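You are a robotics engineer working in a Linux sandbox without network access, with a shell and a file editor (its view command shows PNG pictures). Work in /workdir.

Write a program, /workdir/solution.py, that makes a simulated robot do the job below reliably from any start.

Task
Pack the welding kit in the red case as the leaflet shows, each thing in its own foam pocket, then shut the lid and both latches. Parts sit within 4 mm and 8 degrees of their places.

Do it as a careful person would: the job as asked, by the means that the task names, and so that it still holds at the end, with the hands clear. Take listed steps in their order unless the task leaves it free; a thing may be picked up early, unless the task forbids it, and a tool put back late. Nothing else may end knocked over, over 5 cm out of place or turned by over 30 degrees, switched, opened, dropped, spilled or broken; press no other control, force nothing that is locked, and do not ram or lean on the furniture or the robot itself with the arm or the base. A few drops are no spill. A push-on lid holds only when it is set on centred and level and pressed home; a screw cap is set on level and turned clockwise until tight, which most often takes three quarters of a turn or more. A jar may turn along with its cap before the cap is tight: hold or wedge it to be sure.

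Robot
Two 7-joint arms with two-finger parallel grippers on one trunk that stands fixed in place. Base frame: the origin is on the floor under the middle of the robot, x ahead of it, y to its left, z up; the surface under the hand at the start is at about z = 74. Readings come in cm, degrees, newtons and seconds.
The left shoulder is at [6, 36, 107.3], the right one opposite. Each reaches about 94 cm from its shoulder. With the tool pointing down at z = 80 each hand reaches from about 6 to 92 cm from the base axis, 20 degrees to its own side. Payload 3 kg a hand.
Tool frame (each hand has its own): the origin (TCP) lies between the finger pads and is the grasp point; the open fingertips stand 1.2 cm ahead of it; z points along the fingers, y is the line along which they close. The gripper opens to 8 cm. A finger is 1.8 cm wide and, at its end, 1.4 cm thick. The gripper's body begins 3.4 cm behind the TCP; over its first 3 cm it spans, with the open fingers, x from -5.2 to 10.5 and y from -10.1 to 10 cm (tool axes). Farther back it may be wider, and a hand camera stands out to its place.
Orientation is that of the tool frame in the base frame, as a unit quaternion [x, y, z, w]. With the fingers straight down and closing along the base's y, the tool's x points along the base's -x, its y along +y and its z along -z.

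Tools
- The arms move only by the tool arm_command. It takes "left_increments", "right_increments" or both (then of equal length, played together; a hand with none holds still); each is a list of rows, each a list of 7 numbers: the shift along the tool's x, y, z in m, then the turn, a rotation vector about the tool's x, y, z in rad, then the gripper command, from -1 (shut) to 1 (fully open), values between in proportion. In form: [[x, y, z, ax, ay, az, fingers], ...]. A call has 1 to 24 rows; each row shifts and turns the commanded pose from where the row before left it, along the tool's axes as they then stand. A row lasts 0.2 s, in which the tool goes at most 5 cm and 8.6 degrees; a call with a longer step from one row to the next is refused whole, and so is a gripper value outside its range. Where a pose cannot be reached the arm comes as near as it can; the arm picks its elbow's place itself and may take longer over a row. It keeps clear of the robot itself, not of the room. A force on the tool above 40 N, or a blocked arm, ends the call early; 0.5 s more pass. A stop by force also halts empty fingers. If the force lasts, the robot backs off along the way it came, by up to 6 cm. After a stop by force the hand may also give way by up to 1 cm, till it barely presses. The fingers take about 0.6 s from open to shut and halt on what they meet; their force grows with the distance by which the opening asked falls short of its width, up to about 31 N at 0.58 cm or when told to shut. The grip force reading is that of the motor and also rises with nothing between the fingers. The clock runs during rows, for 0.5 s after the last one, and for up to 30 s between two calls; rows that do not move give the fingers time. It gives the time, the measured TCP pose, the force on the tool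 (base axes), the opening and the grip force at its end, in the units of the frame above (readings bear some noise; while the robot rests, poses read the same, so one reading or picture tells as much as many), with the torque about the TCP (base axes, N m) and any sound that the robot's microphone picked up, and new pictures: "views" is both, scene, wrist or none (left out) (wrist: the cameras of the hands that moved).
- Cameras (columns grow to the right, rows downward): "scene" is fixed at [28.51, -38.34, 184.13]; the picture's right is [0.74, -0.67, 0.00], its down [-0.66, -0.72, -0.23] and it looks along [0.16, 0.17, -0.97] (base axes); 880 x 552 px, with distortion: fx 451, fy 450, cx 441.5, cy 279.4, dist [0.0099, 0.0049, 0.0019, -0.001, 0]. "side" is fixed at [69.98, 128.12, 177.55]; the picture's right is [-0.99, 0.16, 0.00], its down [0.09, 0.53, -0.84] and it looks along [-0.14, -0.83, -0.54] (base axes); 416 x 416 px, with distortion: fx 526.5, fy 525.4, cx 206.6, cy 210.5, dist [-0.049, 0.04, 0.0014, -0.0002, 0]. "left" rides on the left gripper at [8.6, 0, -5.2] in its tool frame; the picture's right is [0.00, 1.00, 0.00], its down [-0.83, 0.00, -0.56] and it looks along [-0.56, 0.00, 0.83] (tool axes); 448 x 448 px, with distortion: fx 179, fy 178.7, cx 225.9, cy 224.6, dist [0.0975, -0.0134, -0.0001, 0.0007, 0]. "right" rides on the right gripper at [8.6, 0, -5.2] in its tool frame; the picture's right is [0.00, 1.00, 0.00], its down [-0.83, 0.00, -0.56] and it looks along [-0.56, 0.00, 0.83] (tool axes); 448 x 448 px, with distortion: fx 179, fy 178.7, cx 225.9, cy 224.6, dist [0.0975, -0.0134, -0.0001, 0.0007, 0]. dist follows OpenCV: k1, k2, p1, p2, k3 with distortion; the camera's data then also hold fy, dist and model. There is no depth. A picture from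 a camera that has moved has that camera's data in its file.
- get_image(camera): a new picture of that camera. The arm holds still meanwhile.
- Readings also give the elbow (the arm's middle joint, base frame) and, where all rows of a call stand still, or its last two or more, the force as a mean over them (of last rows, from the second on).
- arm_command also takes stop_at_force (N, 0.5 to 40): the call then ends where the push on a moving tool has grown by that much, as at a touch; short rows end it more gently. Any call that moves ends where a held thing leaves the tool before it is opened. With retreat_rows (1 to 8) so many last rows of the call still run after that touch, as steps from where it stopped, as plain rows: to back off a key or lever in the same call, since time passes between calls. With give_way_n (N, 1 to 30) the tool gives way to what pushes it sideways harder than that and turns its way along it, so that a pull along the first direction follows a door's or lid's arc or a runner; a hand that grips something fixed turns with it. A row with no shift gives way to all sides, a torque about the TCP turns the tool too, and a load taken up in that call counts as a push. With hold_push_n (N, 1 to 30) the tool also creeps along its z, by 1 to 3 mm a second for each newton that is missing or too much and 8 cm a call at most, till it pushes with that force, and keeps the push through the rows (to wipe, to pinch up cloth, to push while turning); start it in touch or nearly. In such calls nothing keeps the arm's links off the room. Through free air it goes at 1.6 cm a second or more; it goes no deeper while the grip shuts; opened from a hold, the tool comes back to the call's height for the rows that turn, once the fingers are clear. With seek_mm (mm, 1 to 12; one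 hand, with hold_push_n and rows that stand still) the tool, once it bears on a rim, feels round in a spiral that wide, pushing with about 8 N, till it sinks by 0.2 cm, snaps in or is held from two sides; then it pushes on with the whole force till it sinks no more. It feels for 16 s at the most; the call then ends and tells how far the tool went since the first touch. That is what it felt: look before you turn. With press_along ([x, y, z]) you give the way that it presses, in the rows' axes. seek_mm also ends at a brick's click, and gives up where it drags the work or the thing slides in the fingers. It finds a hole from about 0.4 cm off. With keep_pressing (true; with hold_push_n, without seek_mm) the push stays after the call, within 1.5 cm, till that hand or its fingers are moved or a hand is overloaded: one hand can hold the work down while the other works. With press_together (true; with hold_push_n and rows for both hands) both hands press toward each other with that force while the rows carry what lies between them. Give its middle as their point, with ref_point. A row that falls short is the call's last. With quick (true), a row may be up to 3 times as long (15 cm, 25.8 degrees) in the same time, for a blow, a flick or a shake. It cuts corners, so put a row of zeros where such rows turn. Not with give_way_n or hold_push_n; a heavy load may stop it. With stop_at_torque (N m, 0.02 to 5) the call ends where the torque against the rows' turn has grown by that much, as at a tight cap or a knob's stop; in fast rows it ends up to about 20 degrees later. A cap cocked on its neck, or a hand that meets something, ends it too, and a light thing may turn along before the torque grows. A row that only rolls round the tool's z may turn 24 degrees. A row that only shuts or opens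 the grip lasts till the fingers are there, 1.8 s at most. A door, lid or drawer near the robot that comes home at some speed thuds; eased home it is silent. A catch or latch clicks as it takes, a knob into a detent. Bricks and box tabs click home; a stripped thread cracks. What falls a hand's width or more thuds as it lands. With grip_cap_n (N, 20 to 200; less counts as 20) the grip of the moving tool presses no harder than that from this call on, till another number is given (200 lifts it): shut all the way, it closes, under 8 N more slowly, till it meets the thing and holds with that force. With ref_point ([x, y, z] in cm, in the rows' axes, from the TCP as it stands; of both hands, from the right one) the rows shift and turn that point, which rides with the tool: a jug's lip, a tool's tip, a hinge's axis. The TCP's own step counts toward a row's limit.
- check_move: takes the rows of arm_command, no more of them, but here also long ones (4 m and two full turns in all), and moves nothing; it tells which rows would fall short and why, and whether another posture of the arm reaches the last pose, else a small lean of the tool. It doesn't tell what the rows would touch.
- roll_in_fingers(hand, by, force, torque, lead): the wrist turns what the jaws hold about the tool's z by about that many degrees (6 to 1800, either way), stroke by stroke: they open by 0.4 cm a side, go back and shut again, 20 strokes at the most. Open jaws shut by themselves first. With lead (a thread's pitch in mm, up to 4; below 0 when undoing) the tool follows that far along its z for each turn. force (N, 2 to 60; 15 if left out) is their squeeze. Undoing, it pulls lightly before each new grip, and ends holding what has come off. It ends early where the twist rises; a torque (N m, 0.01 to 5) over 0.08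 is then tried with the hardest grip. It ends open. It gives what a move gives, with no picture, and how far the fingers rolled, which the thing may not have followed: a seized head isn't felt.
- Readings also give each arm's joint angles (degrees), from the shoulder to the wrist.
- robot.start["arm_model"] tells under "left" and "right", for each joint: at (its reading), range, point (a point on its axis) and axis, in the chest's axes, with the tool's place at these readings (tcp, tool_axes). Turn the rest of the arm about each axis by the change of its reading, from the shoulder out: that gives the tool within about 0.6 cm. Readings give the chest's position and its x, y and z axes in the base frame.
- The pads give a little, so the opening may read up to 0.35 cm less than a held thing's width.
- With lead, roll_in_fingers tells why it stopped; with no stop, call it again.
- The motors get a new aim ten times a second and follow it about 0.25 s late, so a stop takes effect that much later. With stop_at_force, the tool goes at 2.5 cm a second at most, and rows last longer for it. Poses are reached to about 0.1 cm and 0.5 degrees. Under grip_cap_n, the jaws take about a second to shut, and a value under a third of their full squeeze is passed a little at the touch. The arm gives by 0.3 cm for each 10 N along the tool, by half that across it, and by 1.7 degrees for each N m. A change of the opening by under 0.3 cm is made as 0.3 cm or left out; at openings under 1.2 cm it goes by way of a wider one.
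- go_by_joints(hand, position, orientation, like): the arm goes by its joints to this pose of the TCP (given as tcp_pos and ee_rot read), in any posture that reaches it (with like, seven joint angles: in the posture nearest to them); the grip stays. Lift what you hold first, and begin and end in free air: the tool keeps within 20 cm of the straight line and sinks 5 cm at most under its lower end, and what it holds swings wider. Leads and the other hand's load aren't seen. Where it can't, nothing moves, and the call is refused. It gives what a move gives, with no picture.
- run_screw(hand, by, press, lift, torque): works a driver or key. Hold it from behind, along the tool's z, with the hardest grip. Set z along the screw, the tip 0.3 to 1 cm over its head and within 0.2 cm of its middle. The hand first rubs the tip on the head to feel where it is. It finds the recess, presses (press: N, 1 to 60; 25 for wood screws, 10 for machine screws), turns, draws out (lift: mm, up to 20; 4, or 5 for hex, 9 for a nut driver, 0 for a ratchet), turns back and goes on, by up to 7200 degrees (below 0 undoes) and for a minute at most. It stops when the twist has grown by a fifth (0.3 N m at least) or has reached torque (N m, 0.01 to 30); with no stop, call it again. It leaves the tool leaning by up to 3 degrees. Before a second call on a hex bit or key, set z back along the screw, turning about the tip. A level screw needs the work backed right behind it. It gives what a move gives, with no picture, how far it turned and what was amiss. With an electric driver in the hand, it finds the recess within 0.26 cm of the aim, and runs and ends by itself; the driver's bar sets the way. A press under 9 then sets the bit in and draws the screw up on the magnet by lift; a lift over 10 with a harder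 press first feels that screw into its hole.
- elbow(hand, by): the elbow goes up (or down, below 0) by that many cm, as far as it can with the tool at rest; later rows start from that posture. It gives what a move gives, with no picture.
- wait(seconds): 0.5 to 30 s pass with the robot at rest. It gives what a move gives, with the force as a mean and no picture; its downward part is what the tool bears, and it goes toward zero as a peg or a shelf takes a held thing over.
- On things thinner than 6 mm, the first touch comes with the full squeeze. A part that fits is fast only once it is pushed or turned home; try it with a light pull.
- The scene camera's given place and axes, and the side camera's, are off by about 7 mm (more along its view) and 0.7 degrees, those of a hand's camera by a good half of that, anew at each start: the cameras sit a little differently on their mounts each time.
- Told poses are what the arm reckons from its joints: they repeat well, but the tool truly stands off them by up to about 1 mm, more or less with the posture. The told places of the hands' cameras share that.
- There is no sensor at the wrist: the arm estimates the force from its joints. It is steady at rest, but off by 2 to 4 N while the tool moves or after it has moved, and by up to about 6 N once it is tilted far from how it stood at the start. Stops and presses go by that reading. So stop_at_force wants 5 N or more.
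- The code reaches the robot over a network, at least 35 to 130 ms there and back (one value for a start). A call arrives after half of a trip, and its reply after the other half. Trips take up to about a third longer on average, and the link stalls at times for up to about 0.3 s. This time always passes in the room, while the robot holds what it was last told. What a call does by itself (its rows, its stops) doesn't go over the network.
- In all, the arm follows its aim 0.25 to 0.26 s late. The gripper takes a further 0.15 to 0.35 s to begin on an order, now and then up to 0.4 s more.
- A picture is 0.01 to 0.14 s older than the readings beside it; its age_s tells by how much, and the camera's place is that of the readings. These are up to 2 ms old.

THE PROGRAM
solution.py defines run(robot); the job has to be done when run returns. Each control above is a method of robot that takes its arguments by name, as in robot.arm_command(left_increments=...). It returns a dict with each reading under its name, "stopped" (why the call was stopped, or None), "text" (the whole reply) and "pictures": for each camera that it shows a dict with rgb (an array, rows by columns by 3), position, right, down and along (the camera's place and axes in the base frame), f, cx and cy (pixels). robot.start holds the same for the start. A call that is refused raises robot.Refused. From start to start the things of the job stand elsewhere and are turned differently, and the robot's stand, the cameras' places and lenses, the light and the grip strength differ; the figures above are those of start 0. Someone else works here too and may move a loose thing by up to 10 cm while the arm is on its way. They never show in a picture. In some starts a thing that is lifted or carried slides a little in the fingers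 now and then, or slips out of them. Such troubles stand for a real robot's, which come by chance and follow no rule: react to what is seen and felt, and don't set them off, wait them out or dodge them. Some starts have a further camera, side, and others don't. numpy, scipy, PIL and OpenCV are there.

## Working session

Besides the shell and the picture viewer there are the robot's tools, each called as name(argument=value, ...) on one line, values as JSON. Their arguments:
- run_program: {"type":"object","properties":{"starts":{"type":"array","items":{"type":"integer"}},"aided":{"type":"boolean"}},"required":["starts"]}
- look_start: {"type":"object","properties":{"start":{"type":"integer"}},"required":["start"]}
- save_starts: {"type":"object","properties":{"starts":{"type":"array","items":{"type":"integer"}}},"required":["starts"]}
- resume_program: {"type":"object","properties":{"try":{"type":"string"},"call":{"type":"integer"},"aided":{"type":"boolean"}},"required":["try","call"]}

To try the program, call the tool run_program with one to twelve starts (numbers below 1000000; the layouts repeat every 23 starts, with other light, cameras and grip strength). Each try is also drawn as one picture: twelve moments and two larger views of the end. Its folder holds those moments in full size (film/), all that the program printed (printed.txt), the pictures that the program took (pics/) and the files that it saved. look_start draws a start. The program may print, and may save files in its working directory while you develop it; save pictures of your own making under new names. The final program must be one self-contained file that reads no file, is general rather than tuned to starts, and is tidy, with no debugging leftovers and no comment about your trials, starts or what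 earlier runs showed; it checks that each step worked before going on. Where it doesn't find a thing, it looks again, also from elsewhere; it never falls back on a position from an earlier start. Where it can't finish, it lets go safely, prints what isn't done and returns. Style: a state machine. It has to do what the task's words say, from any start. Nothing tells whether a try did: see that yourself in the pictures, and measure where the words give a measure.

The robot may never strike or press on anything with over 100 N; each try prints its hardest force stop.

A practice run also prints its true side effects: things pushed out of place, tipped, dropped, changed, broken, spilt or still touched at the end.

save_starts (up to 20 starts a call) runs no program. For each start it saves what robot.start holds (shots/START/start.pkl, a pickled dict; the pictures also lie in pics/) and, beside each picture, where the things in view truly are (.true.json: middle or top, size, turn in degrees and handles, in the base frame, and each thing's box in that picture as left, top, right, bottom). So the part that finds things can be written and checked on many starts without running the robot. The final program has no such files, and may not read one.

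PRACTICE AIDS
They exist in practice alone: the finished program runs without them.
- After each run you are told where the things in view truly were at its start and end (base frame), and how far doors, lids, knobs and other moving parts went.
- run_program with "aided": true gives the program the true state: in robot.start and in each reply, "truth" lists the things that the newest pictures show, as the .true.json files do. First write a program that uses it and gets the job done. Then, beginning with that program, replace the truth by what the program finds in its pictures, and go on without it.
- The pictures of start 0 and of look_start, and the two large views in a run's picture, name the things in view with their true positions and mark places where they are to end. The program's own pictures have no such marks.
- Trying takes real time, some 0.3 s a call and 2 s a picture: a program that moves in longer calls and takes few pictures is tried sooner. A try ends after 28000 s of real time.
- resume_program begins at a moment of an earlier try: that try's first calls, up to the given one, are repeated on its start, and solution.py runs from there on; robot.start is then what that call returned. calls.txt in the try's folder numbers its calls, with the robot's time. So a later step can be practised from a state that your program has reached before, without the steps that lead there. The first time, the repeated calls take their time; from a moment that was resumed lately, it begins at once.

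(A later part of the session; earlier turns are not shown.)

```bash
cd /workdir; f=runs/043_start250/debug.txt; grep -v -E "stopped in row|guess|hover|#[0-9]+ last" $f | cut -c1-150 | awk '/PICK small cup/{p=1} p' | awk '/down d/{n++; if(n>3 && n%6)next} {print}' | sed -E 's/CHOOSE .*(smallcupd\([^)]*\)).*/CHOOSE \1/; s/CHOOSE wooden.*/CHOOSE/' | head -120
```

```text
[423s cpu92 call200] PICK small cup die [-2.5 24.7] right yaw-0 slant0 skew0 open4.4 lid105.0 direct 
   #47 load 0.64 n81 d[ 0.03 -0.02  0.07] r[-0.  0.  0.]
[435s cpu93 call207] INSERT 
   #48 load 0.48 n81 d[ 0.  0. -0.] r[-0. -0.  0.]
   #48 load 0.80 n82 d[ 0.35  0.03 -0.43] r[-0.   4.2  0. ]
[442s cpu93 call212] INSERT 
   #49 load 0.73 n82 d[0.   0.   0.01] r[-0.  0. -0.]
   #49 case 1.00 n265 d[-0.01  0.03  0.02] r[-0.1 -0.  -0.2] z76.19 t0
   down d[-0.09  0.04  1.33] r[ 0.1 -0.1 -0.1] F[-0.1 -1.5  0.8] w3.06 q[ 29.  11.   3. 163.  17.   2. -30.] (True, 0.0)
   #50 load 0.69 n82 d[0.   0.01 0.01] r[-0.  0.  0.]
   #50 case 1.00 n265 d[ 0.03  0.   -0.02] r[0.  0.  0.1] z76.17 t0
   down d[ 0.01 -0.01  1.32] r[-0.2  0.2 -0.1] F[-0.9 -1.9  2.9] w3.06 q[ 30.  11.   2. 163.  16.   3. -30.] (True, 0.0)
   down d[ 0.09 -0.01  1.35] r[ 0.1 -0.2  0.4] F[-0.6 -0.1  2.6] w3.06 q[ 28.  11.   3. 163.  17.   2. -31.] (True, 0.0)
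   down d[-0.13 -0.04  1.32] r[ 0.1 -0.2 -0.1] F[-0.5 -3.   2.8] w3.06 q[ 29.  11.   3. 163.  17.   2. -30.] (True, 0.0)
   down d[-0.18  0.14  1.31] r[-0.2  0.2  0.3] F[-0.8 -2.   3.2] w3.06 q[ 30.  11.   2. 163.  15.   3. -29.] (True, 0.0)
INSERT: the small cup die does not go in
[526s cpu93 call271] SET_DOWN 
   #51 load 0.72 n82 d[0. 0. 0.] r[-0.  0. -0.]
   set d[ 0.03 -0.09 -0.25] r[-0.3  0.1 -0.1] F[-2.2 -3.3  0.2] w3.06 q[ 43.  21.  -3. 147. -15.  12. 100.] ()
[546s cpu95 call283] CHOOSE
[546s cpu96 call283] INSPECT small cup die [-2. 26.] right yaw0 slant0 skew0 open4.4 lid105.0 direct 
   #52 inspect 0.99 n84 d[-0.3   0.23  0.  ] r[ 0.  0. -0.] z74.00 t0
[553s cpu97 call286] CHOOSE
[553s cpu98 call286] PICK small cup die [-2.3 26.2] right yaw-0 slant0 skew0 open4.4 lid105.0 direct 
   #54 load 0.64 n81 d[ 0.02 -0.02 -0.  ] r[-0.  0. -0.]
[565s cpu98 call293] INSERT 
   #55 load 0.49 n81 d[ 0.    0.01 -0.  ] r[-0. -0. -0.]
   #55 load 0.82 n82 d[ 0.35  0.03 -0.42] r[-0.1  4.1  0.1]
[571s cpu98 call297] INSERT 
   #56 load 0.77 n82 d[0. 0. 0.] r[-0.  0. -0.]
   #56 case 0.99 n265 d[-0.01 -0.01  0.02] r[-0.   0.  -0.1] z76.19 t0
   #57 load 0.75 n82 d[ 0.  0. -0.] r[ 0. -0. -0.]
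   #57 case 0.99 n265 d[ 0.05 -0.02  0.01] r[ 0. -0.  0.] z76.20 t0
   down d[0.07 0.02 1.31] r[ 0.2  0.2 -0. ] F[-1.  -2.4  0.9] w3.11 q[ 24.  11.   6. 163.  10.   2. -25.] (True, 0.0)
   down d[-0.   -0.08  1.28] r[-0.1 -0.2 -0. ] F[-1.2 -2.1  1.3] w3.11 q[ 26.  11.   4. 163.   8.   2. -24.] (True, 0.0)
   down d[-0.18 -0.11  1.26] r[ 0.1  0.2 -0. ] F[-0.8 -2.4  2.7] w3.11 q[ 24.  11.   6. 163.   9.   2. -25.] (True, 0.0)
INSERT: the small cup die does not go in
[657s cpu99 call356] SET_DOWN 
   #58 load 0.30 n82 d[-0.01 -0.   -0.01] r[-0. -0. -0.]
   #58 load 0.92 n82 d[-0.3   0.01  0.22] r[-0.   0.4  0. ]
[663s cpu100 call360] SET_DOWN 
   #59 load 0.94 n82 d[-0.  0.  0.] r[-0.  0.  0.]
   set d[ 0.09  0.04 -0.12] r[0.2 0.2 0.3] F[-2.  -1.1  3.4] w3.11 q[ 43.  21.  -4. 149. -12.   6.  51.] ()
[676s cpu101 call366] CHOOSE
[676s cpu102 call366] INSPECT small cup die [-2. 26.] right yaw0 slant0 skew0 open4.4 lid105.0 direct 
   #60 inspect 1.00 n84 d[-0.19  0.01  0.  ] r[ 0. -0. -0.] z74.00 t0
[682s cpu103 call369] PICK small cup die [-2.2 26. ] right yaw-0 slant0 skew0 open4.4 lid105.0 direct 
   #62 load 0.68 n82 d[ 0.02 -0.    0.  ] r[ 0. -0. -0.]
[693s cpu103 call376] INSERT 
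INSERT: the small cup die has slipped out of the fingers
[695s cpu103 call377] RECOVER 
   #63 case 0.99 n724 d[-0.04 -0.07 -0.07] r[-0.  0.  0.] z76.13 t0
[706s cpu104 call384] CHOOSE 
[706s cpu104 call384] TRACE 
   #71 traced 0.43 n571 d[-0.77 -4.42  2.08] r[148.2 -78.1   3.6] z79.08 t167
   #74 traced 0.42 n554 d[ 5.13 -4.72  2.36] r[ -5.2 176.6  -1.6] z79.36 t177
   #77 traced 0.45 n553 d[-5.79 -4.17  1.66] r[137.4 -76.5  -1.9] z78.66 t157
   #80 traced 0.68 n477 d[2.9  8.56 0.01] r[  13.1 -179.1   -1.1] z77.01 t179
[856s cpu205 call435] CHOOSE
[856s cpu208 call435] PICK small cup die [ 0.6 29.4] left yaw-95 slant40 skew106 open4.4 lid105.0  
   #81 load 0.17 n53 d[ 0.02 -0.08 -0.01] r[-0. -0.  0.]
[877s cpu208 call441] SET_DOWN 
   #82 load 0.76 n53 d[ 0.01  0.   -0.  ] r[-0.  0. -0.]
   set d[-0.03  0.02  0.  ] r[-0.2 -0.1 -0.1] F[-0.9  0.   1.1] w3.06 q[ 87.  31.  -4. 134. -83.  48. -20.] ()
[912s cpu209 call462] CHOOSE 
[912s cpu209 call462] TRACE 
   #90 traced 0.84 n693 d[-1.56  0.21 -1.44] r[-11.6  89.1 -10.6] z75.56 t90
[968s cpu227 call489] CHOOSE
[968s cpu230 call489] PICK small cup die [-19.6  26.2] right yaw-180 slant22 skew166 open4.4 lid105.0  
   #91 load 0.84 n110 d[ 0.13 -0.01  0.07] r[0.  0.1 0. ]
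[998s cpu230 call500] SET_DOWN 
SET_DOWN: the small cup die has slipped out of the fingers
[1043s cpu232 call526] RECOVER 
      call527 arm_command ['heard: thud, thud'] None
   #92 case 0.98 n600 d[-0.07  0.02 -0.06] r[-0.1 -0.  -0.1] z76.07 t0
[1056s cpu232 call533] CHOOSE 
[1056s cpu232 call533] TRACE 
   #100 traced 0.33 n299 d[ 7.41 16.36 -0.34] r[ 2.8 79.6 -3.7] z76.66 t80
   #103 traced 0.26 n336 d[19.52  9.63  0.59] r[-119.3    8.6    6.9] z77.59 t119
[1132s cpu306 call556] CHOOSE
[1132s cpu306 call556] SEARCH 
   #117 case 0.99 n397 d[0.03 0.03 0.09] r[0.2 0.  0.1] z76.16 t0
   #120 case 0.99 n556 d[ 0.01 -0.    0.02] r[-0.   0.  -0.5] z76.18 t0
[1340s cpu323 call661] CHOOSE
[1340s cpu323 call661] TRACE 
   #128 traced 0.83 n388 d[-5.82 -3.08 -0.35] r[ -1.3 114.2   0.4] z76.65 t114
[1355s cpu336 call672] CHOOSE
[1355s cpu338 call672] INSPECT marker [ 25.  -12.1] right yaw-144 slant22 skew35 open4.5 lid12.0  
   #129 inspect 0.75 n59 d[-0.07 -0.19  0.  ] r[-0.   0.  -0.1] z73.97 t0
[1377s cpu339 call675] CHOOSE
[1377s cpu340 call675] PICK marker [ 24.9 -12.3] right yaw-167 slant28 skew58 open7.5 lid12.0  
   #131 load 0.51 n35 d[ 0.06 -0.18 -0.01] r[ 0.  -0.   0.2]
PICK: the marker has slipped out of the fingers
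[1398s cpu341 call682] RECOVER 
[1400s cpu341 call683] CHOOSE 
[1400s cpu341 call683] TRACE 
   #139 traced 0.66 n431 d[ 0.32 -0.72 -2.98] r[ -8.5  -7.3 -73.6] z74.02 t10
[1459s cpu360 call712] CHOOSE
[1459s cpu361 call712] INSPECT marker [ 25.  -12.6] right yaw-163 slant40 skew0 open2.7 lid12.0  
   #140 inspect 0.87 n47 d[ 0.03 -0.03  0.  ] r[-0.  0.  0.] z74.02 t0
[1472s cpu362 call714] CHOOSE
[1472s cpu362 call714] PICK marker [ 25.1 -12.6] right yaw177 slant22 skew20 open3.6 lid12.0  
   #142 load 0.56 n32 d[ 0.09 -0.02  0.02] r[ 0.  -0.  -0.2]
[1485s cpu363 call721] SET_DOWN 
   #143 load 0.59 n32 d[ 0.  0. -0.] r[-0. -0. -0.]
   set d[ 0.04 -0.03  0.23] r[0.2 0.  0.1] F[-2.4 -1.   2. ] w1.36 q[-36.  31.  -1. 125.   5.  46.   4.] ()
[1523s cpu364 call743] CHOOSE
   #144 case 1.00 n387 d[ 0.02 -0.04 -0.04] r[-0.   0.   0.4] z76.15 t0
[1585s cpu370 call767] PICK small cup die [-23.8  22.9] left yaw1 slant0 skew0 open4.4 lid20.0  
PICK: the fingers closed to 0.0 cm on the small cup die
[1601s cpu370 call775] RECOVER 
[1603s cpu370 call776] CHOOSE
[1603s cpu375 call776] INSPECT small cup die [-23.8  22.9] left yaw1 slant0 skew0 open4.4 lid20.0  
[1603s cpu375 call776] CHOOSE 
[1603s cpu375 call776] TRACE 
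   #152 traced 0.33 n616 d[-0.84 -4.72 -3.26] r[98.7 14.7 -6.2] z73.74 t100
   #155 traced 0.32 n659 d[-0.67 -7.02 -3.55] r[87.  -4.8  5. ] z73.45 t87
   #158 traced 0.23 n456 d[12.8   5.55  2.68] r[-126.5   77.5   -3.3] z79.68 t148
[1746s cpu456 call826] CHOOSE
[1746s cpu458 call826] SEARCH 
```

```bash
cd /workdir; ls; wc -l src/*
```

```text
build.sh
debug.txt
dev
final.sh
pics
runs
shots
solution.py
src
start0
tmp
   261 src/a_geometry.py
   278 src/b_models.py
   308 src/c_vision.py
   238 src/d_arm.py
   254 src/e_scene.py
   622 src/f_plan.py
   579 src/g_job.py
  2540 total
```

```bash
cd /workdir; cat src/g_job.py
```

```text
# ---------------------------------------------------------------------------- the job

class State(Enum):
    FIND_CASE = auto()
    CALIBRATE = auto()
    SURVEY = auto()
    CHOOSE = auto()
    SEARCH = auto()
    TRACE = auto()
    INSPECT = auto()
    PULL = auto()
    PICK = auto()
    SET_DOWN = auto()
    INSERT = auto()
    CHECK = auto()
    PRESS = auto()
    REVIEW = auto()
    SHUT = auto()
    LATCH = auto()
    RECOVER = auto()
    FINISH = auto()


class Job:
    """The state machine. Each state is the method of its name, which gives the next state."""

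    BENCH_POINTS = [(-17, -34), (-2, -33), (14, -33), (29, -35), (-18, -14), (-18, 6),
                    (-17, 27), (-16, 45), (-1, 46), (0, 28), (14, 28), (16, 43), (31, 37)]
    POINTS_BEHIND_LID = [(24, -16), (24, 0), (24, 16)]
    PECKS = [(0, 0, 0), *0.1 * circle(6), *0.2 * circle(8)]
    PATIENCE = {State.CHOOSE: 40, State.SEARCH: 6, State.TRACE: 12, State.RECOVER: 10, State.SHUT: 4, State.LATCH: 7}

    def __init__(self, robot):
        self.robot = robot
        self.arms = [Arm(robot, "right"), Arm(robot, "left")]
        self.scene = self.planner = None
        self.hold = self.plan = None
        self.doubtful = None
        self.lost = None
        self.unlatched = list(LATCHES)
        self.resume = State.FIND_CASE
        self.visits = Counter()
        self.most_packed = 0

    def run(self):
        state = State.FIND_CASE
        while state is not State.FINISH and self.visits[state] < self.PATIENCE.get(state, 30):
            note(self, state)
            self.visits[state] += 1
            try:
                state = getattr(self, state.name.lower())()
            except (Setback, self.robot.Refused) as setback:
                print(f"{state.name}: {setback}")
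                state = State.RECOVER
        self.finish()

    @property
    def pocket(self):
        return self.scene.empty_pockets()[0]

    # Moves and looks that several states share

    def go(self, arm, goal):
        """Takes an arm to a pose by a clear way. The other one is parked unless it holds the lid."""
        other = self.planner.other(arm)
        if not (self.hold and self.hold.arm is other):
            self.park(other)
        for pose, angles in self.planner.route(arm, goal):
            arm.swing(pose, angles)

    def park(self, arm):
        if apart(arm.aim, arm.parking)[0] > 1:
            for pose, angles in self.planner.route(arm, arm.parking):
                arm.swing(pose, angles)

    def free_arms(self):
        return [arm for arm in self.arms if not arm.load and not (self.hold and self.hold.arm is arm)]

    def look_at(self, arms, target, far, **wishes):
        arm, pose = self.planner.viewpoint(arms, target, far, self.hold, **wishes)
        self.go(arm, pose)
        if arm.opening < FULL_OPENING:
            arm.grip(FULL_OPENING)
        return arm.look()

    def scan(self, points, far=21, **wishes):
        """Looks at as many of these points of the bench as can be seen, for the things that are missing."""
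        views = []
        for point in points:
            with suppress(NoWay):
                views.append(self.look_at(self.free_arms(), carry(self.scene.bench, (*point, -FOAM_HEIGHT)), far, **wishes))
        self.scene.detect(views)

    def scan_behind_lid(self, kinds, far=20, oblique=15):
        for hold in filter(None, self.planner.holds(self.hold)):
            if any(self.scene.missing(kind) for kind in kinds):
                self.set_lid(hold)
                self.scan(self.POINTS_BEHIND_LID, far, oblique=oblique)

    def update_case(self, view, solids=()):
        if not self.scene.follow_case(view, solids):
            raise Setback("the foam does not show where it was")

    def take_lid(self, hold):
        """Pinches a latch of the lid by its edges."""
        arm, scene = hold.arm, self.scene
        if scene.lid == LID_OPEN:
            self.update_case(self.look_at([arm], carry(scene.case, (-3, hold.latch / 2, 0)), 18))
        else:
            self.park(arm)
        pinch = hold.pose(scene.case, scene.lid, scene.folds[hold.latch])
        arm.grip(5.5)
        self.go(arm, pinch @ shift(z=-4))
        arm.move(pinch, stop_at_force=10)
        arm.grip(0, 20)
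        self.hold = hold
        self.swing_lid(scene.lid)

    def swing_lid(self, angle):
        hold, scene = self.hold, self.scene
        stages = hold.swing(scene.lid, angle, scene.folds[hold.latch])
        poses = [hold.pose(scene.case, *stage) for stage in stages]
        hold.arm.travel(*poses, step=1.5)
        scene.lid, scene.folds[hold.latch] = stages[nearest(poses, hold.arm.pose)]
        hold.arm.check_arrival()
        if not hold.firm:
            raise Setback("the latch is not between the fingers")

    def leave_lid(self):
        """Lets go of the latch. On the open lid, its flap is then stood up again."""
        hold, scene, self.hold = self.hold, self.scene, None
        hold.arm.grip(5.5)
        hold.arm.move(hold.arm.aim @ shift(z=-5))
        if scene.lid == LID_OPEN:
            hold.arm.grip(0)
            hold.arm.move(*hold.unfolding(scene.case), step=0.7, stop_at_force=12)
            scene.folds[hold.latch] = hold.UPRIGHT

    def set_lid(self, hold):
        """Has the lid held low in the given way, or stand open."""
        if not self.hold and self.scene.lid < LID_OPEN:
            self.take_lid(self.planner.shutting_hold())
        if self.hold and self.hold != hold:
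            self.park(self.planner.other(self.hold.arm))
            self.swing_lid(LID_OPEN - 1)
            self.scene.lid = LID_OPEN
            self.leave_lid()
        if hold and not self.hold:
            self.take_lid(hold)
            self.swing_lid(hold.low)

    def look_round(self, arms, target, stations):
        """Looks at a point from as many of these stations (distance, yaw, obliqueness) as can be taken."""
        views = []
        for far, yaw, oblique in stations:
            with suppress(NoWay, self.robot.Refused):
                views.append(self.look_at(arms, target, far, facing=tool((0, 0, 0), yaw), oblique=oblique))
        return views

    def lose(self, part):
        """Forgets a part that is not as it was thought to be, so that it is traced."""
        self.scene.forget(part)
        self.lost = part
        return State.CHOOSE

    def hover(self):
        self.plan.arm.grip(self.plan.opening)
        self.go(self.plan.arm, self.plan.grasp.way(self.plan.part.pose)[2])

    def near_views(self):
        """More and more views of the chosen part: from above, aslant, or else from where the fingers hover."""
        arm, part, views = self.plan.arm, self.plan.part, []
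        for oblique in (0, 30):
            with suppress(NoWay):
                views.append(self.look_at([arm], carry(part.pose, (*part.kind.grips[0].at[:2], part.kind.height / 2)),
                                          10 + 0.8 * part.kind.radius, facing=part.pose @ self.plan.grasp.before,
                                          oblique=oblique))
                yield views
        if not views:
            self.hover()
            yield [arm.look()]

    def approach(self):
        """Brings the fingers over the chosen part and fits it once more. Tells whether it is still there."""
        arm, part = self.plan.arm, self.plan.part
        self.hover()
        views, part.views = [view for view in part.views if view.arm is arm], ()
        if part.fallen or part.elusive:
            part.elusive = False
            return True
        views.append(arm.look())
        found = self.scene.fit_part(views, part, (4, 2.5, 1.5, 1.5))
        note(self, "hover", found, part.pose, part.kind)
        last = self.scene.fit_part(views[-1:], Part(part.kind, found.pose), (1.5,), part)
        note(self, "last", last, found.pose, part.kind)
        part.elusive = last.count > 15 and last.agreement < 0.35 or apart(found.pose, part.pose)[0] > 0.6
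        if not part.elusive:
            part.pose = found.pose
        return not part.elusive

    def fit_load(self, arm, view, doubt, reaches=(5, 3, 2, 1.5)):
        """Fits the frame of the load in the tool's. The doubt's axes are level, with y across the fingers."""
        axes = spin(z=heading(arm.pose @ spin(z=90)) - 90)
        found = fit([view], arm.load.kind.edges, arm.pose @ arm.load.pose, doubt, reaches, axes=axes)
        note(self, "load", found, arm.pose @ arm.load.pose, arm.load.kind, axes)
        return replace(found, pose=inverse(arm.pose) @ found.pose)

    def has_slid(self, arm, view):
        """Notices whether the load has slid in the fingers, and how it sits now."""
        load = arm.load
        now = self.fit_load(arm, view, (0.01,) * 6, (1.5,))
        if now.agreement < load.agreement - 0.15:
            slid = self.fit_load(arm, view, (0.1, 0.02, 0.4, 0.2, 6, 1), (16, 10, 6, 3, 2, 1.5))
            if slid.agreement > now.agreement + 0.1 and slid.count > 0.7 * now.count:
                load.pose, load.agreement = slid.pose, slid.agreement
                return True
        return False

    def sits_well(self, pocket, views, bar=0.7):
        """Whether the views show a packed part down in its pocket, with an agreement over the bar."""
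        seat = self.scene.case @ self.scene.packed[pocket]
        found = self.scene.fit_packed(views, pocket)
        note(self, "check", found, seat, pocket.kind)
        return found.agreement > bar and found.pose[2, 3] - seat[2, 3] < 0.25 and slant(found.pose) < 4

    # The states

    def find_case(self):
        for arm in self.arms:
            arm.move(shift(z=max(0.0, 122 - arm.aim[2, 3])) @ arm.aim, arm.parking, step=4)
        arm = self.arms[0]
        for at in ((40, -18, 120), (48, -28, 122), (36, -5, 118)):
            arm.move(tool(at) @ spin(y=10), step=4)
            view = arm.look()
            scene = Scene(spot_case(view))
            found = scene.fit_case([view], (5, 4, 3, 2, 1.5))
            note(self, "spot", found, scene.case)
            if found.agreement > 0.6:
                self.scene = Scene(level(found.pose, FOAM_TOP))
                self.planner = Planner(self.scene, self.arms)
                arm.make_way(found.pose[1, 3])
                return State.CALIBRATE
        raise Setback("the case is not in sight")

    def calibrate(self):
        """Learns from the foam's pockets how each hand's camera sits on its mount."""
        self.resume = State.CALIBRATE
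        scene = self.scene
        for arm, y in zip(self.arms, (-4, 3)):
            scene.case, arm.mount, views = scene.bench, np.eye(4), []
            for station in ((30, 0, 10), (21, 80, 10), (16, 0, 34), (15, 0, 0), (20, -80, 10), (15, -80, 34)):
                views += self.look_round([arm], carry(scene.bench, (-3, y, 0)), [station])
                found = scene.fit_case(views, (16, 12, 8, 6, 4, 3, 2, 1.5), arm)
                scene.case = found.pose
            note(self, "calibrate", found, scene.case)
            if len(views) < 4 or found.agreement < 0.8:
                scene.case = scene.bench
                raise Setback(f"the {arm.side} camera's pictures do not agree")
            scene.bench = level(scene.case, FOAM_TOP)
        return State.SURVEY

    def survey(self):
        self.resume = State.SURVEY
        self.set_lid(None)
        self.scan(self.BENCH_POINTS)
        if self.scene.missing(BOLT):
            self.scan(np.add(self.BENCH_POINTS, (3, -4)), 18)
        self.resume = State.CHOOSE
        self.scan_behind_lid(KIT)
        return State.CHOOSE

    def choose(self):
        """Plans how to get a part for the leaflet's next pocket, if need be by first moving a neighbour away."""
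        scene, planner = self.scene, self.planner
        if self.lost:
            return State.TRACE
        if not scene.empty_pockets():
            return State.REVIEW
        kind = self.pocket.kind
        parts = sorted((part for part in scene.loose if part.kind is kind), key=lambda part: (
            not part.views, not part.staged, scene.behind_lid(part)))
        first = [part for part in scene.loose if part.fallen] + [part for part in parts if not part.fallen]
        plans = itertools.chain((planner.pick(part, self.pocket, self.hold) for part in first),
                                (planner.clear_up(part, self.hold) for part in parts if not scene.missing(kind)))
        self.plan = self.hold and planner.fetch(self.hold) or next(filter(None, plans), None)
        if self.plan:
            self.set_lid(self.plan.hold)
            if not self.plan.part.views:
                return State.INSPECT
            return State.PICK if self.plan.pull is None else State.PULL
        if scene.missing(kind):
            return State.SEARCH
        scene.loose.remove(parts[0])
        self.lost = parts[0]
        raise Setback(f"the {kind.name} cannot be reached")

    def search(self):
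        """Looks for the next part behind the lid and all over the bench. If it was seen before, it may have fallen over."""
        scene, kind, turn = self.scene, self.pocket.kind, self.visits[State.SEARCH]
        seen = [part for part in scene.mistakes if part.kind is kind]
        if turn % 3 == 0:
            scene.mistakes.clear()
        if turn % 2 == 0 and kind in DIES:
            scene.loose = [part for part in scene.loose if part.kind not in DIES or part.staged]
        if self.hold:
            self.scan_behind_lid([kind], 16, 10 * (turn % 4))
        if scene.missing(kind):
            self.set_lid(None)
            self.scan(self.BENCH_POINTS + self.planner.chance.uniform(-4, 4, 2), 18, oblique=10 * (turn % 3))
            self.scan_behind_lid([kind], 16, 10 * (turn % 4))
        if scene.missing(kind) and seen:
            self.lost = replace(seen[-turn % len(seen)], staged=True)
        return State.CHOOSE

    def trace(self):
        """Looks all round the place where a part went missing. It may have been moved, or lie in any way."""
        scene, kind, place = self.scene, self.lost.kind, self.lost.middle * (1, 1, 0) + (0, 0, BENCH_HEIGHT + 3)
        stations = (22, 0, 0), (17, 0, 34), (17, 90, 30), (17, 180, 30), (17, -90, 30)
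        views = self.look_round(self.free_arms(), place, stations)
        handled = self.lost.staged or self.lost.fallen
        if kind is WELDER or not handled:
            scene.detect(views)
        best, best_views = Fit(self.lost.pose), views
        for guess in scene.suspects(views, kind, place) if handled and len(views) > 1 and scene.missing(kind) > 0 else ():
            middle, far = carry(guess.pose, kind.middle), 10 + 0.8 * kind.radius
            near = views[1:] + self.look_round([views[-1].arm], middle, ((far, -40, 10), (far, 50, 30), (far, 170, 30)))
            fits = scene.find_tumbled(near, kind, middle, 1.5) + [scene.fit_tumbled(near, kind, guess.pose)]
            found = max(fits, key=Fit.merit)
            note(self, "guess", guess, frame(place), kind)
            note(self, "traced", found, frame(place), kind)
            if found.merit() > best.merit():
                best, best_views = found, near
            if best.agreement > 0.5 and best.count > 200:
                break
        if best.agreement > 0.44 and best.count > 100:
            scene.take_in(Part(kind, scene.settle(best_views, kind, best.pose), best_views))
        self.lost = None
        return State.CHOOSE

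    def inspect(self):
        """Looks at the chosen part from near by, to see that it is there and is what it seemed."""
        part = self.plan.part
        if part.fallen:
            return self.lose(part)
        for views in self.near_views():
            kind, found = self.scene.identify(views, part)
            note(self, "inspect", found, part.pose, kind)
            if found.agreement > 0.6 and kind is part.kind and not part.elusive:
                break
        if found.agreement < 0.45:
            return self.lose(part)
        same = kind is part.kind and apart(found.pose, part.pose)[0] < 0.3
        part.elusive &= same
        self.scene.confirm(part, kind, found.pose, views)
        return State.PICK if same and self.plan.direct else State.CHOOSE

    def pull(self):
        """Draws a part out of a tight place by pressing on it."""
        arm, part = self.plan.arm, self.plan.part
        if not self.approach():
            return State.INSPECT
        at, lifted, hover = self.plan.grasp.way(part.pose)
        arm.move(hover, lifted, step=0.5, stop_at_force=8)
        arm.move(at, step=0.1)
        arm.travel(shift(*self.plan.pull) @ at, step=0.3, stop_at_force=15)
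        part.pose = shift(*(arm.pose - at)[:2, 3]) @ part.pose
        arm.move(*self.plan.grasp.way(part.pose)[1:], step=0.5)
        return State.CHOOSE

    def pick(self):
        arm, part, grasp = self.plan.arm, self.plan.part, self.plan.grasp
        if not self.approach():
            return State.INSPECT
        at, lifted, hover = grasp.way(part.pose)
        if not arm.travel(hover, lifted, at, step=0.5, stop_at_force=8) or apart(arm.pose, at)[0] > 0.3:
            arm.check_arrival()
        in_tool = inverse(arm.pose) @ at @ inverse(grasp.after)
        arm.grip(0, gently=grasp.span > grasp.width + 0.3)
        if not grasp.width - 0.45 < arm.width < grasp.span + 0.25:
            closed = arm.width
            arm.grip(self.plan.opening)
            arm.move(lifted, hover, step=1)
            raise Setback(f"the fingers closed to {closed} cm on the {part.kind.name}")
        self.scene.loose.remove(part)
        arm.load = Load(part.kind, shift(y=-(in_tool @ grasp.after)[1, 3]) @ in_tool, arm.width)
        turn = 0.1 if not part.kind.repeat else 2 if grasp.plain else 8
        found = self.fit_load(arm, arm.look(), (0.02 if grasp.plain else 0.3, 0.1, 0.05, 0.3, 0.1, turn))
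        arm.load.pose, arm.load.agreement = found.pose, found.agreement
        arm.move(lifted, hover, step=1)
        return State.INSERT if self.plan.direct else State.SET_DOWN

    def set_down(self):
        """Puts the part on a free spot of the bench, from which it can be packed."""
        arm = self.plan.arm
        load = arm.load
        spot = self.planner.resting_place(arm, load, arm.pose, self.hold)
        if spot is None and self.hold:
            self.set_lid(None)
            spot = self.planner.resting_place(arm, load, arm.pose)
        if spot is None:
            spot = self.planner.any_place(arm)
        at, lifted, hover = held(load).way(spot)
        self.go(arm, hover)
        if self.has_slid(arm, arm.look()):
            return State.SET_DOWN
        if not arm.travel(lifted, step=0.4, stop_at_force=8):
            arm.travel(shift(z=-0.2) @ at, step=0.05, stop_at_force=5)
        note(self, "set", arm, at)
        part = Part(load.kind, load.kind.settled(spot), staged=True)
        self.scene.loose.append(part)
        arm.release(0.8)
        arm.move(shift(z=0.5) @ arm.aim, hover, step=1)
        return self.lose(part) if part.fallen else State.CHOOSE

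    def insert(self):
        """Lowers the part into its pocket. If it meets the foam, it looks again and then feels round."""
        arm, scene, pocket = self.plan.arm, self.scene, self.pocket
        load, depth = arm.load, pocket.kind.depth
        cost, seat = self.planner.insertions(arm, [held(load)], pocket, 0)[0]
        if np.isinf(cost):
            return State.SET_DOWN
        low, high = seat[2, 3], depth + Planner.PLACE_HOVER

        def over(height, aside=(0, 0, 0)):
            return shift(*aside[:2], height - low) @ scene.case @ pocket.pose @ seat @ inverse(load.pose)

        self.go(arm, over(high))
        for pecks in (self.PECKS[:1], self.PECKS):
            view = arm.look()
            if self.has_slid(arm, view):
                return State.INSERT
            self.update_case(view, moved(arm.pose @ load.pose, load.kind.solids))
            arm.move(over(high), over(depth + 0.4), step=1, stop_at_force=10)
            for aside in pecks:
                arm.move(over(depth + 0.25, aside), step=0.3)
                arm.travel(over(low or -0.2, aside), step=0.08, stop_at_force=6)
                note(self, "down", arm, over(0), bool(arm.reply["stopped"]), round(float(low), 1))
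                if arm.pose[2, 3] - over(0)[2, 3] < max(low + 0.12, depth - 0.5):
                    arm.release(Planner.RELEASE)
                    scene.packed[pocket] = pocket.pose @ spin(z=heading(seat))
                    self.doubtful = pocket
                    arm.move(shift(z=high - low) @ arm.aim, step=1)
                    return State.CHECK
                arm.move(over(depth + 0.25, aside), step=0.3)
            arm.move(over(high), step=1)
        print(f"INSERT: the {pocket.kind.name} does not go in")
        return State.SET_DOWN

    def check(self):
        """Looks at the part just packed. A bar that hangs on the rim by one end hardly shows it, so it is pressed anyway."""
        pocket, arm = self.doubtful, self.plan.arm
        if pocket.kind in (MARKER, FOOT):
            return State.PRESS
        if self.sits_well(pocket, [arm.look()]):
            return self.accept()
        middle = carry(self.scene.case @ pocket.pose, (0, 0, 2))
        aslant = self.look_at([arm], middle, 11 + 0.8 * pocket.kind.radius, oblique=20)
        return self.accept() if self.sits_well(pocket, [aslant]) else State.PRESS

    def accept(self):
        self.doubtful = None
        if len(self.scene.packed) > self.most_packed:
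            self.most_packed = len(self.scene.packed)
            self.visits.clear()
            self.planner.whim = 0.0
        return State.CHOOSE

    def press(self):
        """Presses a doubtful part down, rubs it off the pocket's rim if it stands proud, or else has it packed anew."""
        scene, pocket = self.scene, self.doubtful
        touch = pocket.kind is not WELDER and self.planner.touch(pocket)
        if not touch:
            return self.accept()
        arm, on_top, opening = touch
        arm.grip(opening)
        self.go(arm, shift(z=4) @ on_top)
        arm.travel(shift(z=2) @ on_top, step=0.5, stop_at_force=6)
        for radius in (0.3, 0.5, 0):
            arm.travel(shift(z=-0.6) @ on_top, step=0.08, stop_at_force=8)
            proud = arm.pose[2, 3] - on_top[2, 3]
            note(self, "proud", round(proud, 2))
            if not radius or not 0.25 < proud < pocket.kind.depth:
                break
            arm.travel(*[shift(x, y, proud - 0.2) @ on_top for x, y, _ in radius * circle(4)[[0, 2, 1, 3]]],
                       step=0.1, stop_at_force=15)
            arm.move(shift(z=0.4) @ arm.pose, shift(z=proud + 0.4) @ on_top, step=0.3)
        arm.move(shift(z=4) @ on_top, step=1)
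        if -0.4 < proud < 0.3:
            return self.accept()
        self.lost, self.doubtful = Part(pocket.kind, scene.case @ scene.packed.pop(pocket), staged=True), None
        return State.CHOOSE

    def review(self):
        """Makes sure that everything is still in its pocket."""
        self.set_lid(None)
        views = [self.look_at(self.arms, carry(self.scene.case, (-1, y, 0)), 19, oblique=10) for y in (11, 0, -11)]
        self.update_case(views[1])
        for pocket in POCKETS:
            if not self.sits_well(pocket, views, 0.55) and pocket not in self.visits:
                self.visits[pocket] += 1
                self.doubtful = pocket
                return State.PRESS
        return State.SHUT

    def shut(self):
        hold, scene = self.planner.shutting_hold(), self.scene
        self.take_lid(hold)
        self.swing_lid(6)
        hold.arm.travel(hold.pose(scene.case, 1.5), step=0.15, stop_at_force=8)
        gap = hold.arm.pose[2, 3] - hold.pose(scene.case, 2)[2, 3]
        note(self, "gap", gap)
        if gap > 1.0:
            raise Setback("the lid does not go all the way down")
        scene.lid = 0
        self.resume = State.LATCH
        self.leave_lid()
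        return State.LATCH

    def latch(self):
        """Folds a latch down with the shut fingertips until it clicks."""
        self.unlatched.reverse()
        arm, arc = self.planner.latch_push(self.unlatched[-1])
        arm.grip(0)
        self.go(arm, arc[0])
        arm.sounds = ""
        if not arm.travel(*arc, step=0.4, stop_at_force=20):
            further = 0.2 if "click" in arm.sounds else 0.5 + 0.15 * self.visits[State.LATCH]
            arm.travel(shift(*self.scene.case[:3, 0] * further) @ arc[-1], step=0.1, stop_at_force=10)
        clicked = "click" in arm.sounds
        arm.move(*arc[nearest(arc, arm.aim)::-1], step=1)
        if clicked:
            self.unlatched.pop()
        return State.LATCH if self.unlatched else State.FINISH

    def recover(self):
        """Takes stock of what the hands hold, backs them off, and looks again at the case and its lid."""
        if not self.planner:
            return self.resume
        scene = self.scene
        self.planner.whim += 1.0
        for arm in self.arms:
            if arm.load and not arm.holds_load:
                self.lost, arm.load = Part(arm.load.kind, arm.pose @ arm.load.pose, staged=True), None
            if not (self.hold and self.hold.arm is arm):
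                arm.travel(self.planner.retreat(arm), step=0.5, stop_at_force=10)
        if self.hold and not self.hold.firm:
            self.leave_lid()
        elif self.hold and abs(scene.lid - self.hold.low) > 1:
            self.park(self.planner.other(self.hold.arm))
            self.swing_lid(self.hold.low or 20)
        if any(arm.load for arm in self.arms):
            return State.SET_DOWN
        if not self.hold and self.resume is State.CHOOSE:
            view = self.look_at(self.arms, carry(scene.case, (-2, 0, 0)), 28, oblique=15)
            scene.lid = 0 if scene.shows_lid_shut(view) else LID_OPEN
            if scene.lid:
                self.update_case(view)
        return State.PRESS if self.doubtful else self.resume

    def finish(self):
        """Lets go of whatever is held, takes the hands away and says what is not done."""
        steps = [lambda: any(arm.load for arm in self.arms) and self.set_down(),
                 lambda: [arm.lay_down() for arm in self.arms if arm.load],
                 lambda: self.hold and self.set_lid(None),
                 lambda: self.hold and self.leave_lid()]
        for step in steps + [lambda arm=arm: self.park(arm) for arm in self.arms if self.planner]:
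            try:
                step()
            except (Setback, self.robot.Refused) as setback:
                print(f"FINISH: {setback}")
        undone = [f"pack the {pocket.kind.name}" for pocket in (self.scene.empty_pockets() if self.scene else POCKETS)]
        undone += ["shut the lid"] * (self.resume is not State.LATCH) + ["close a latch"] * len(self.unlatched)
        print("Not done: " + ", ".join(undone) if undone else "The kit is packed, the lid shut and both latches closed.")


def run(robot):
    Job(robot).run()
```

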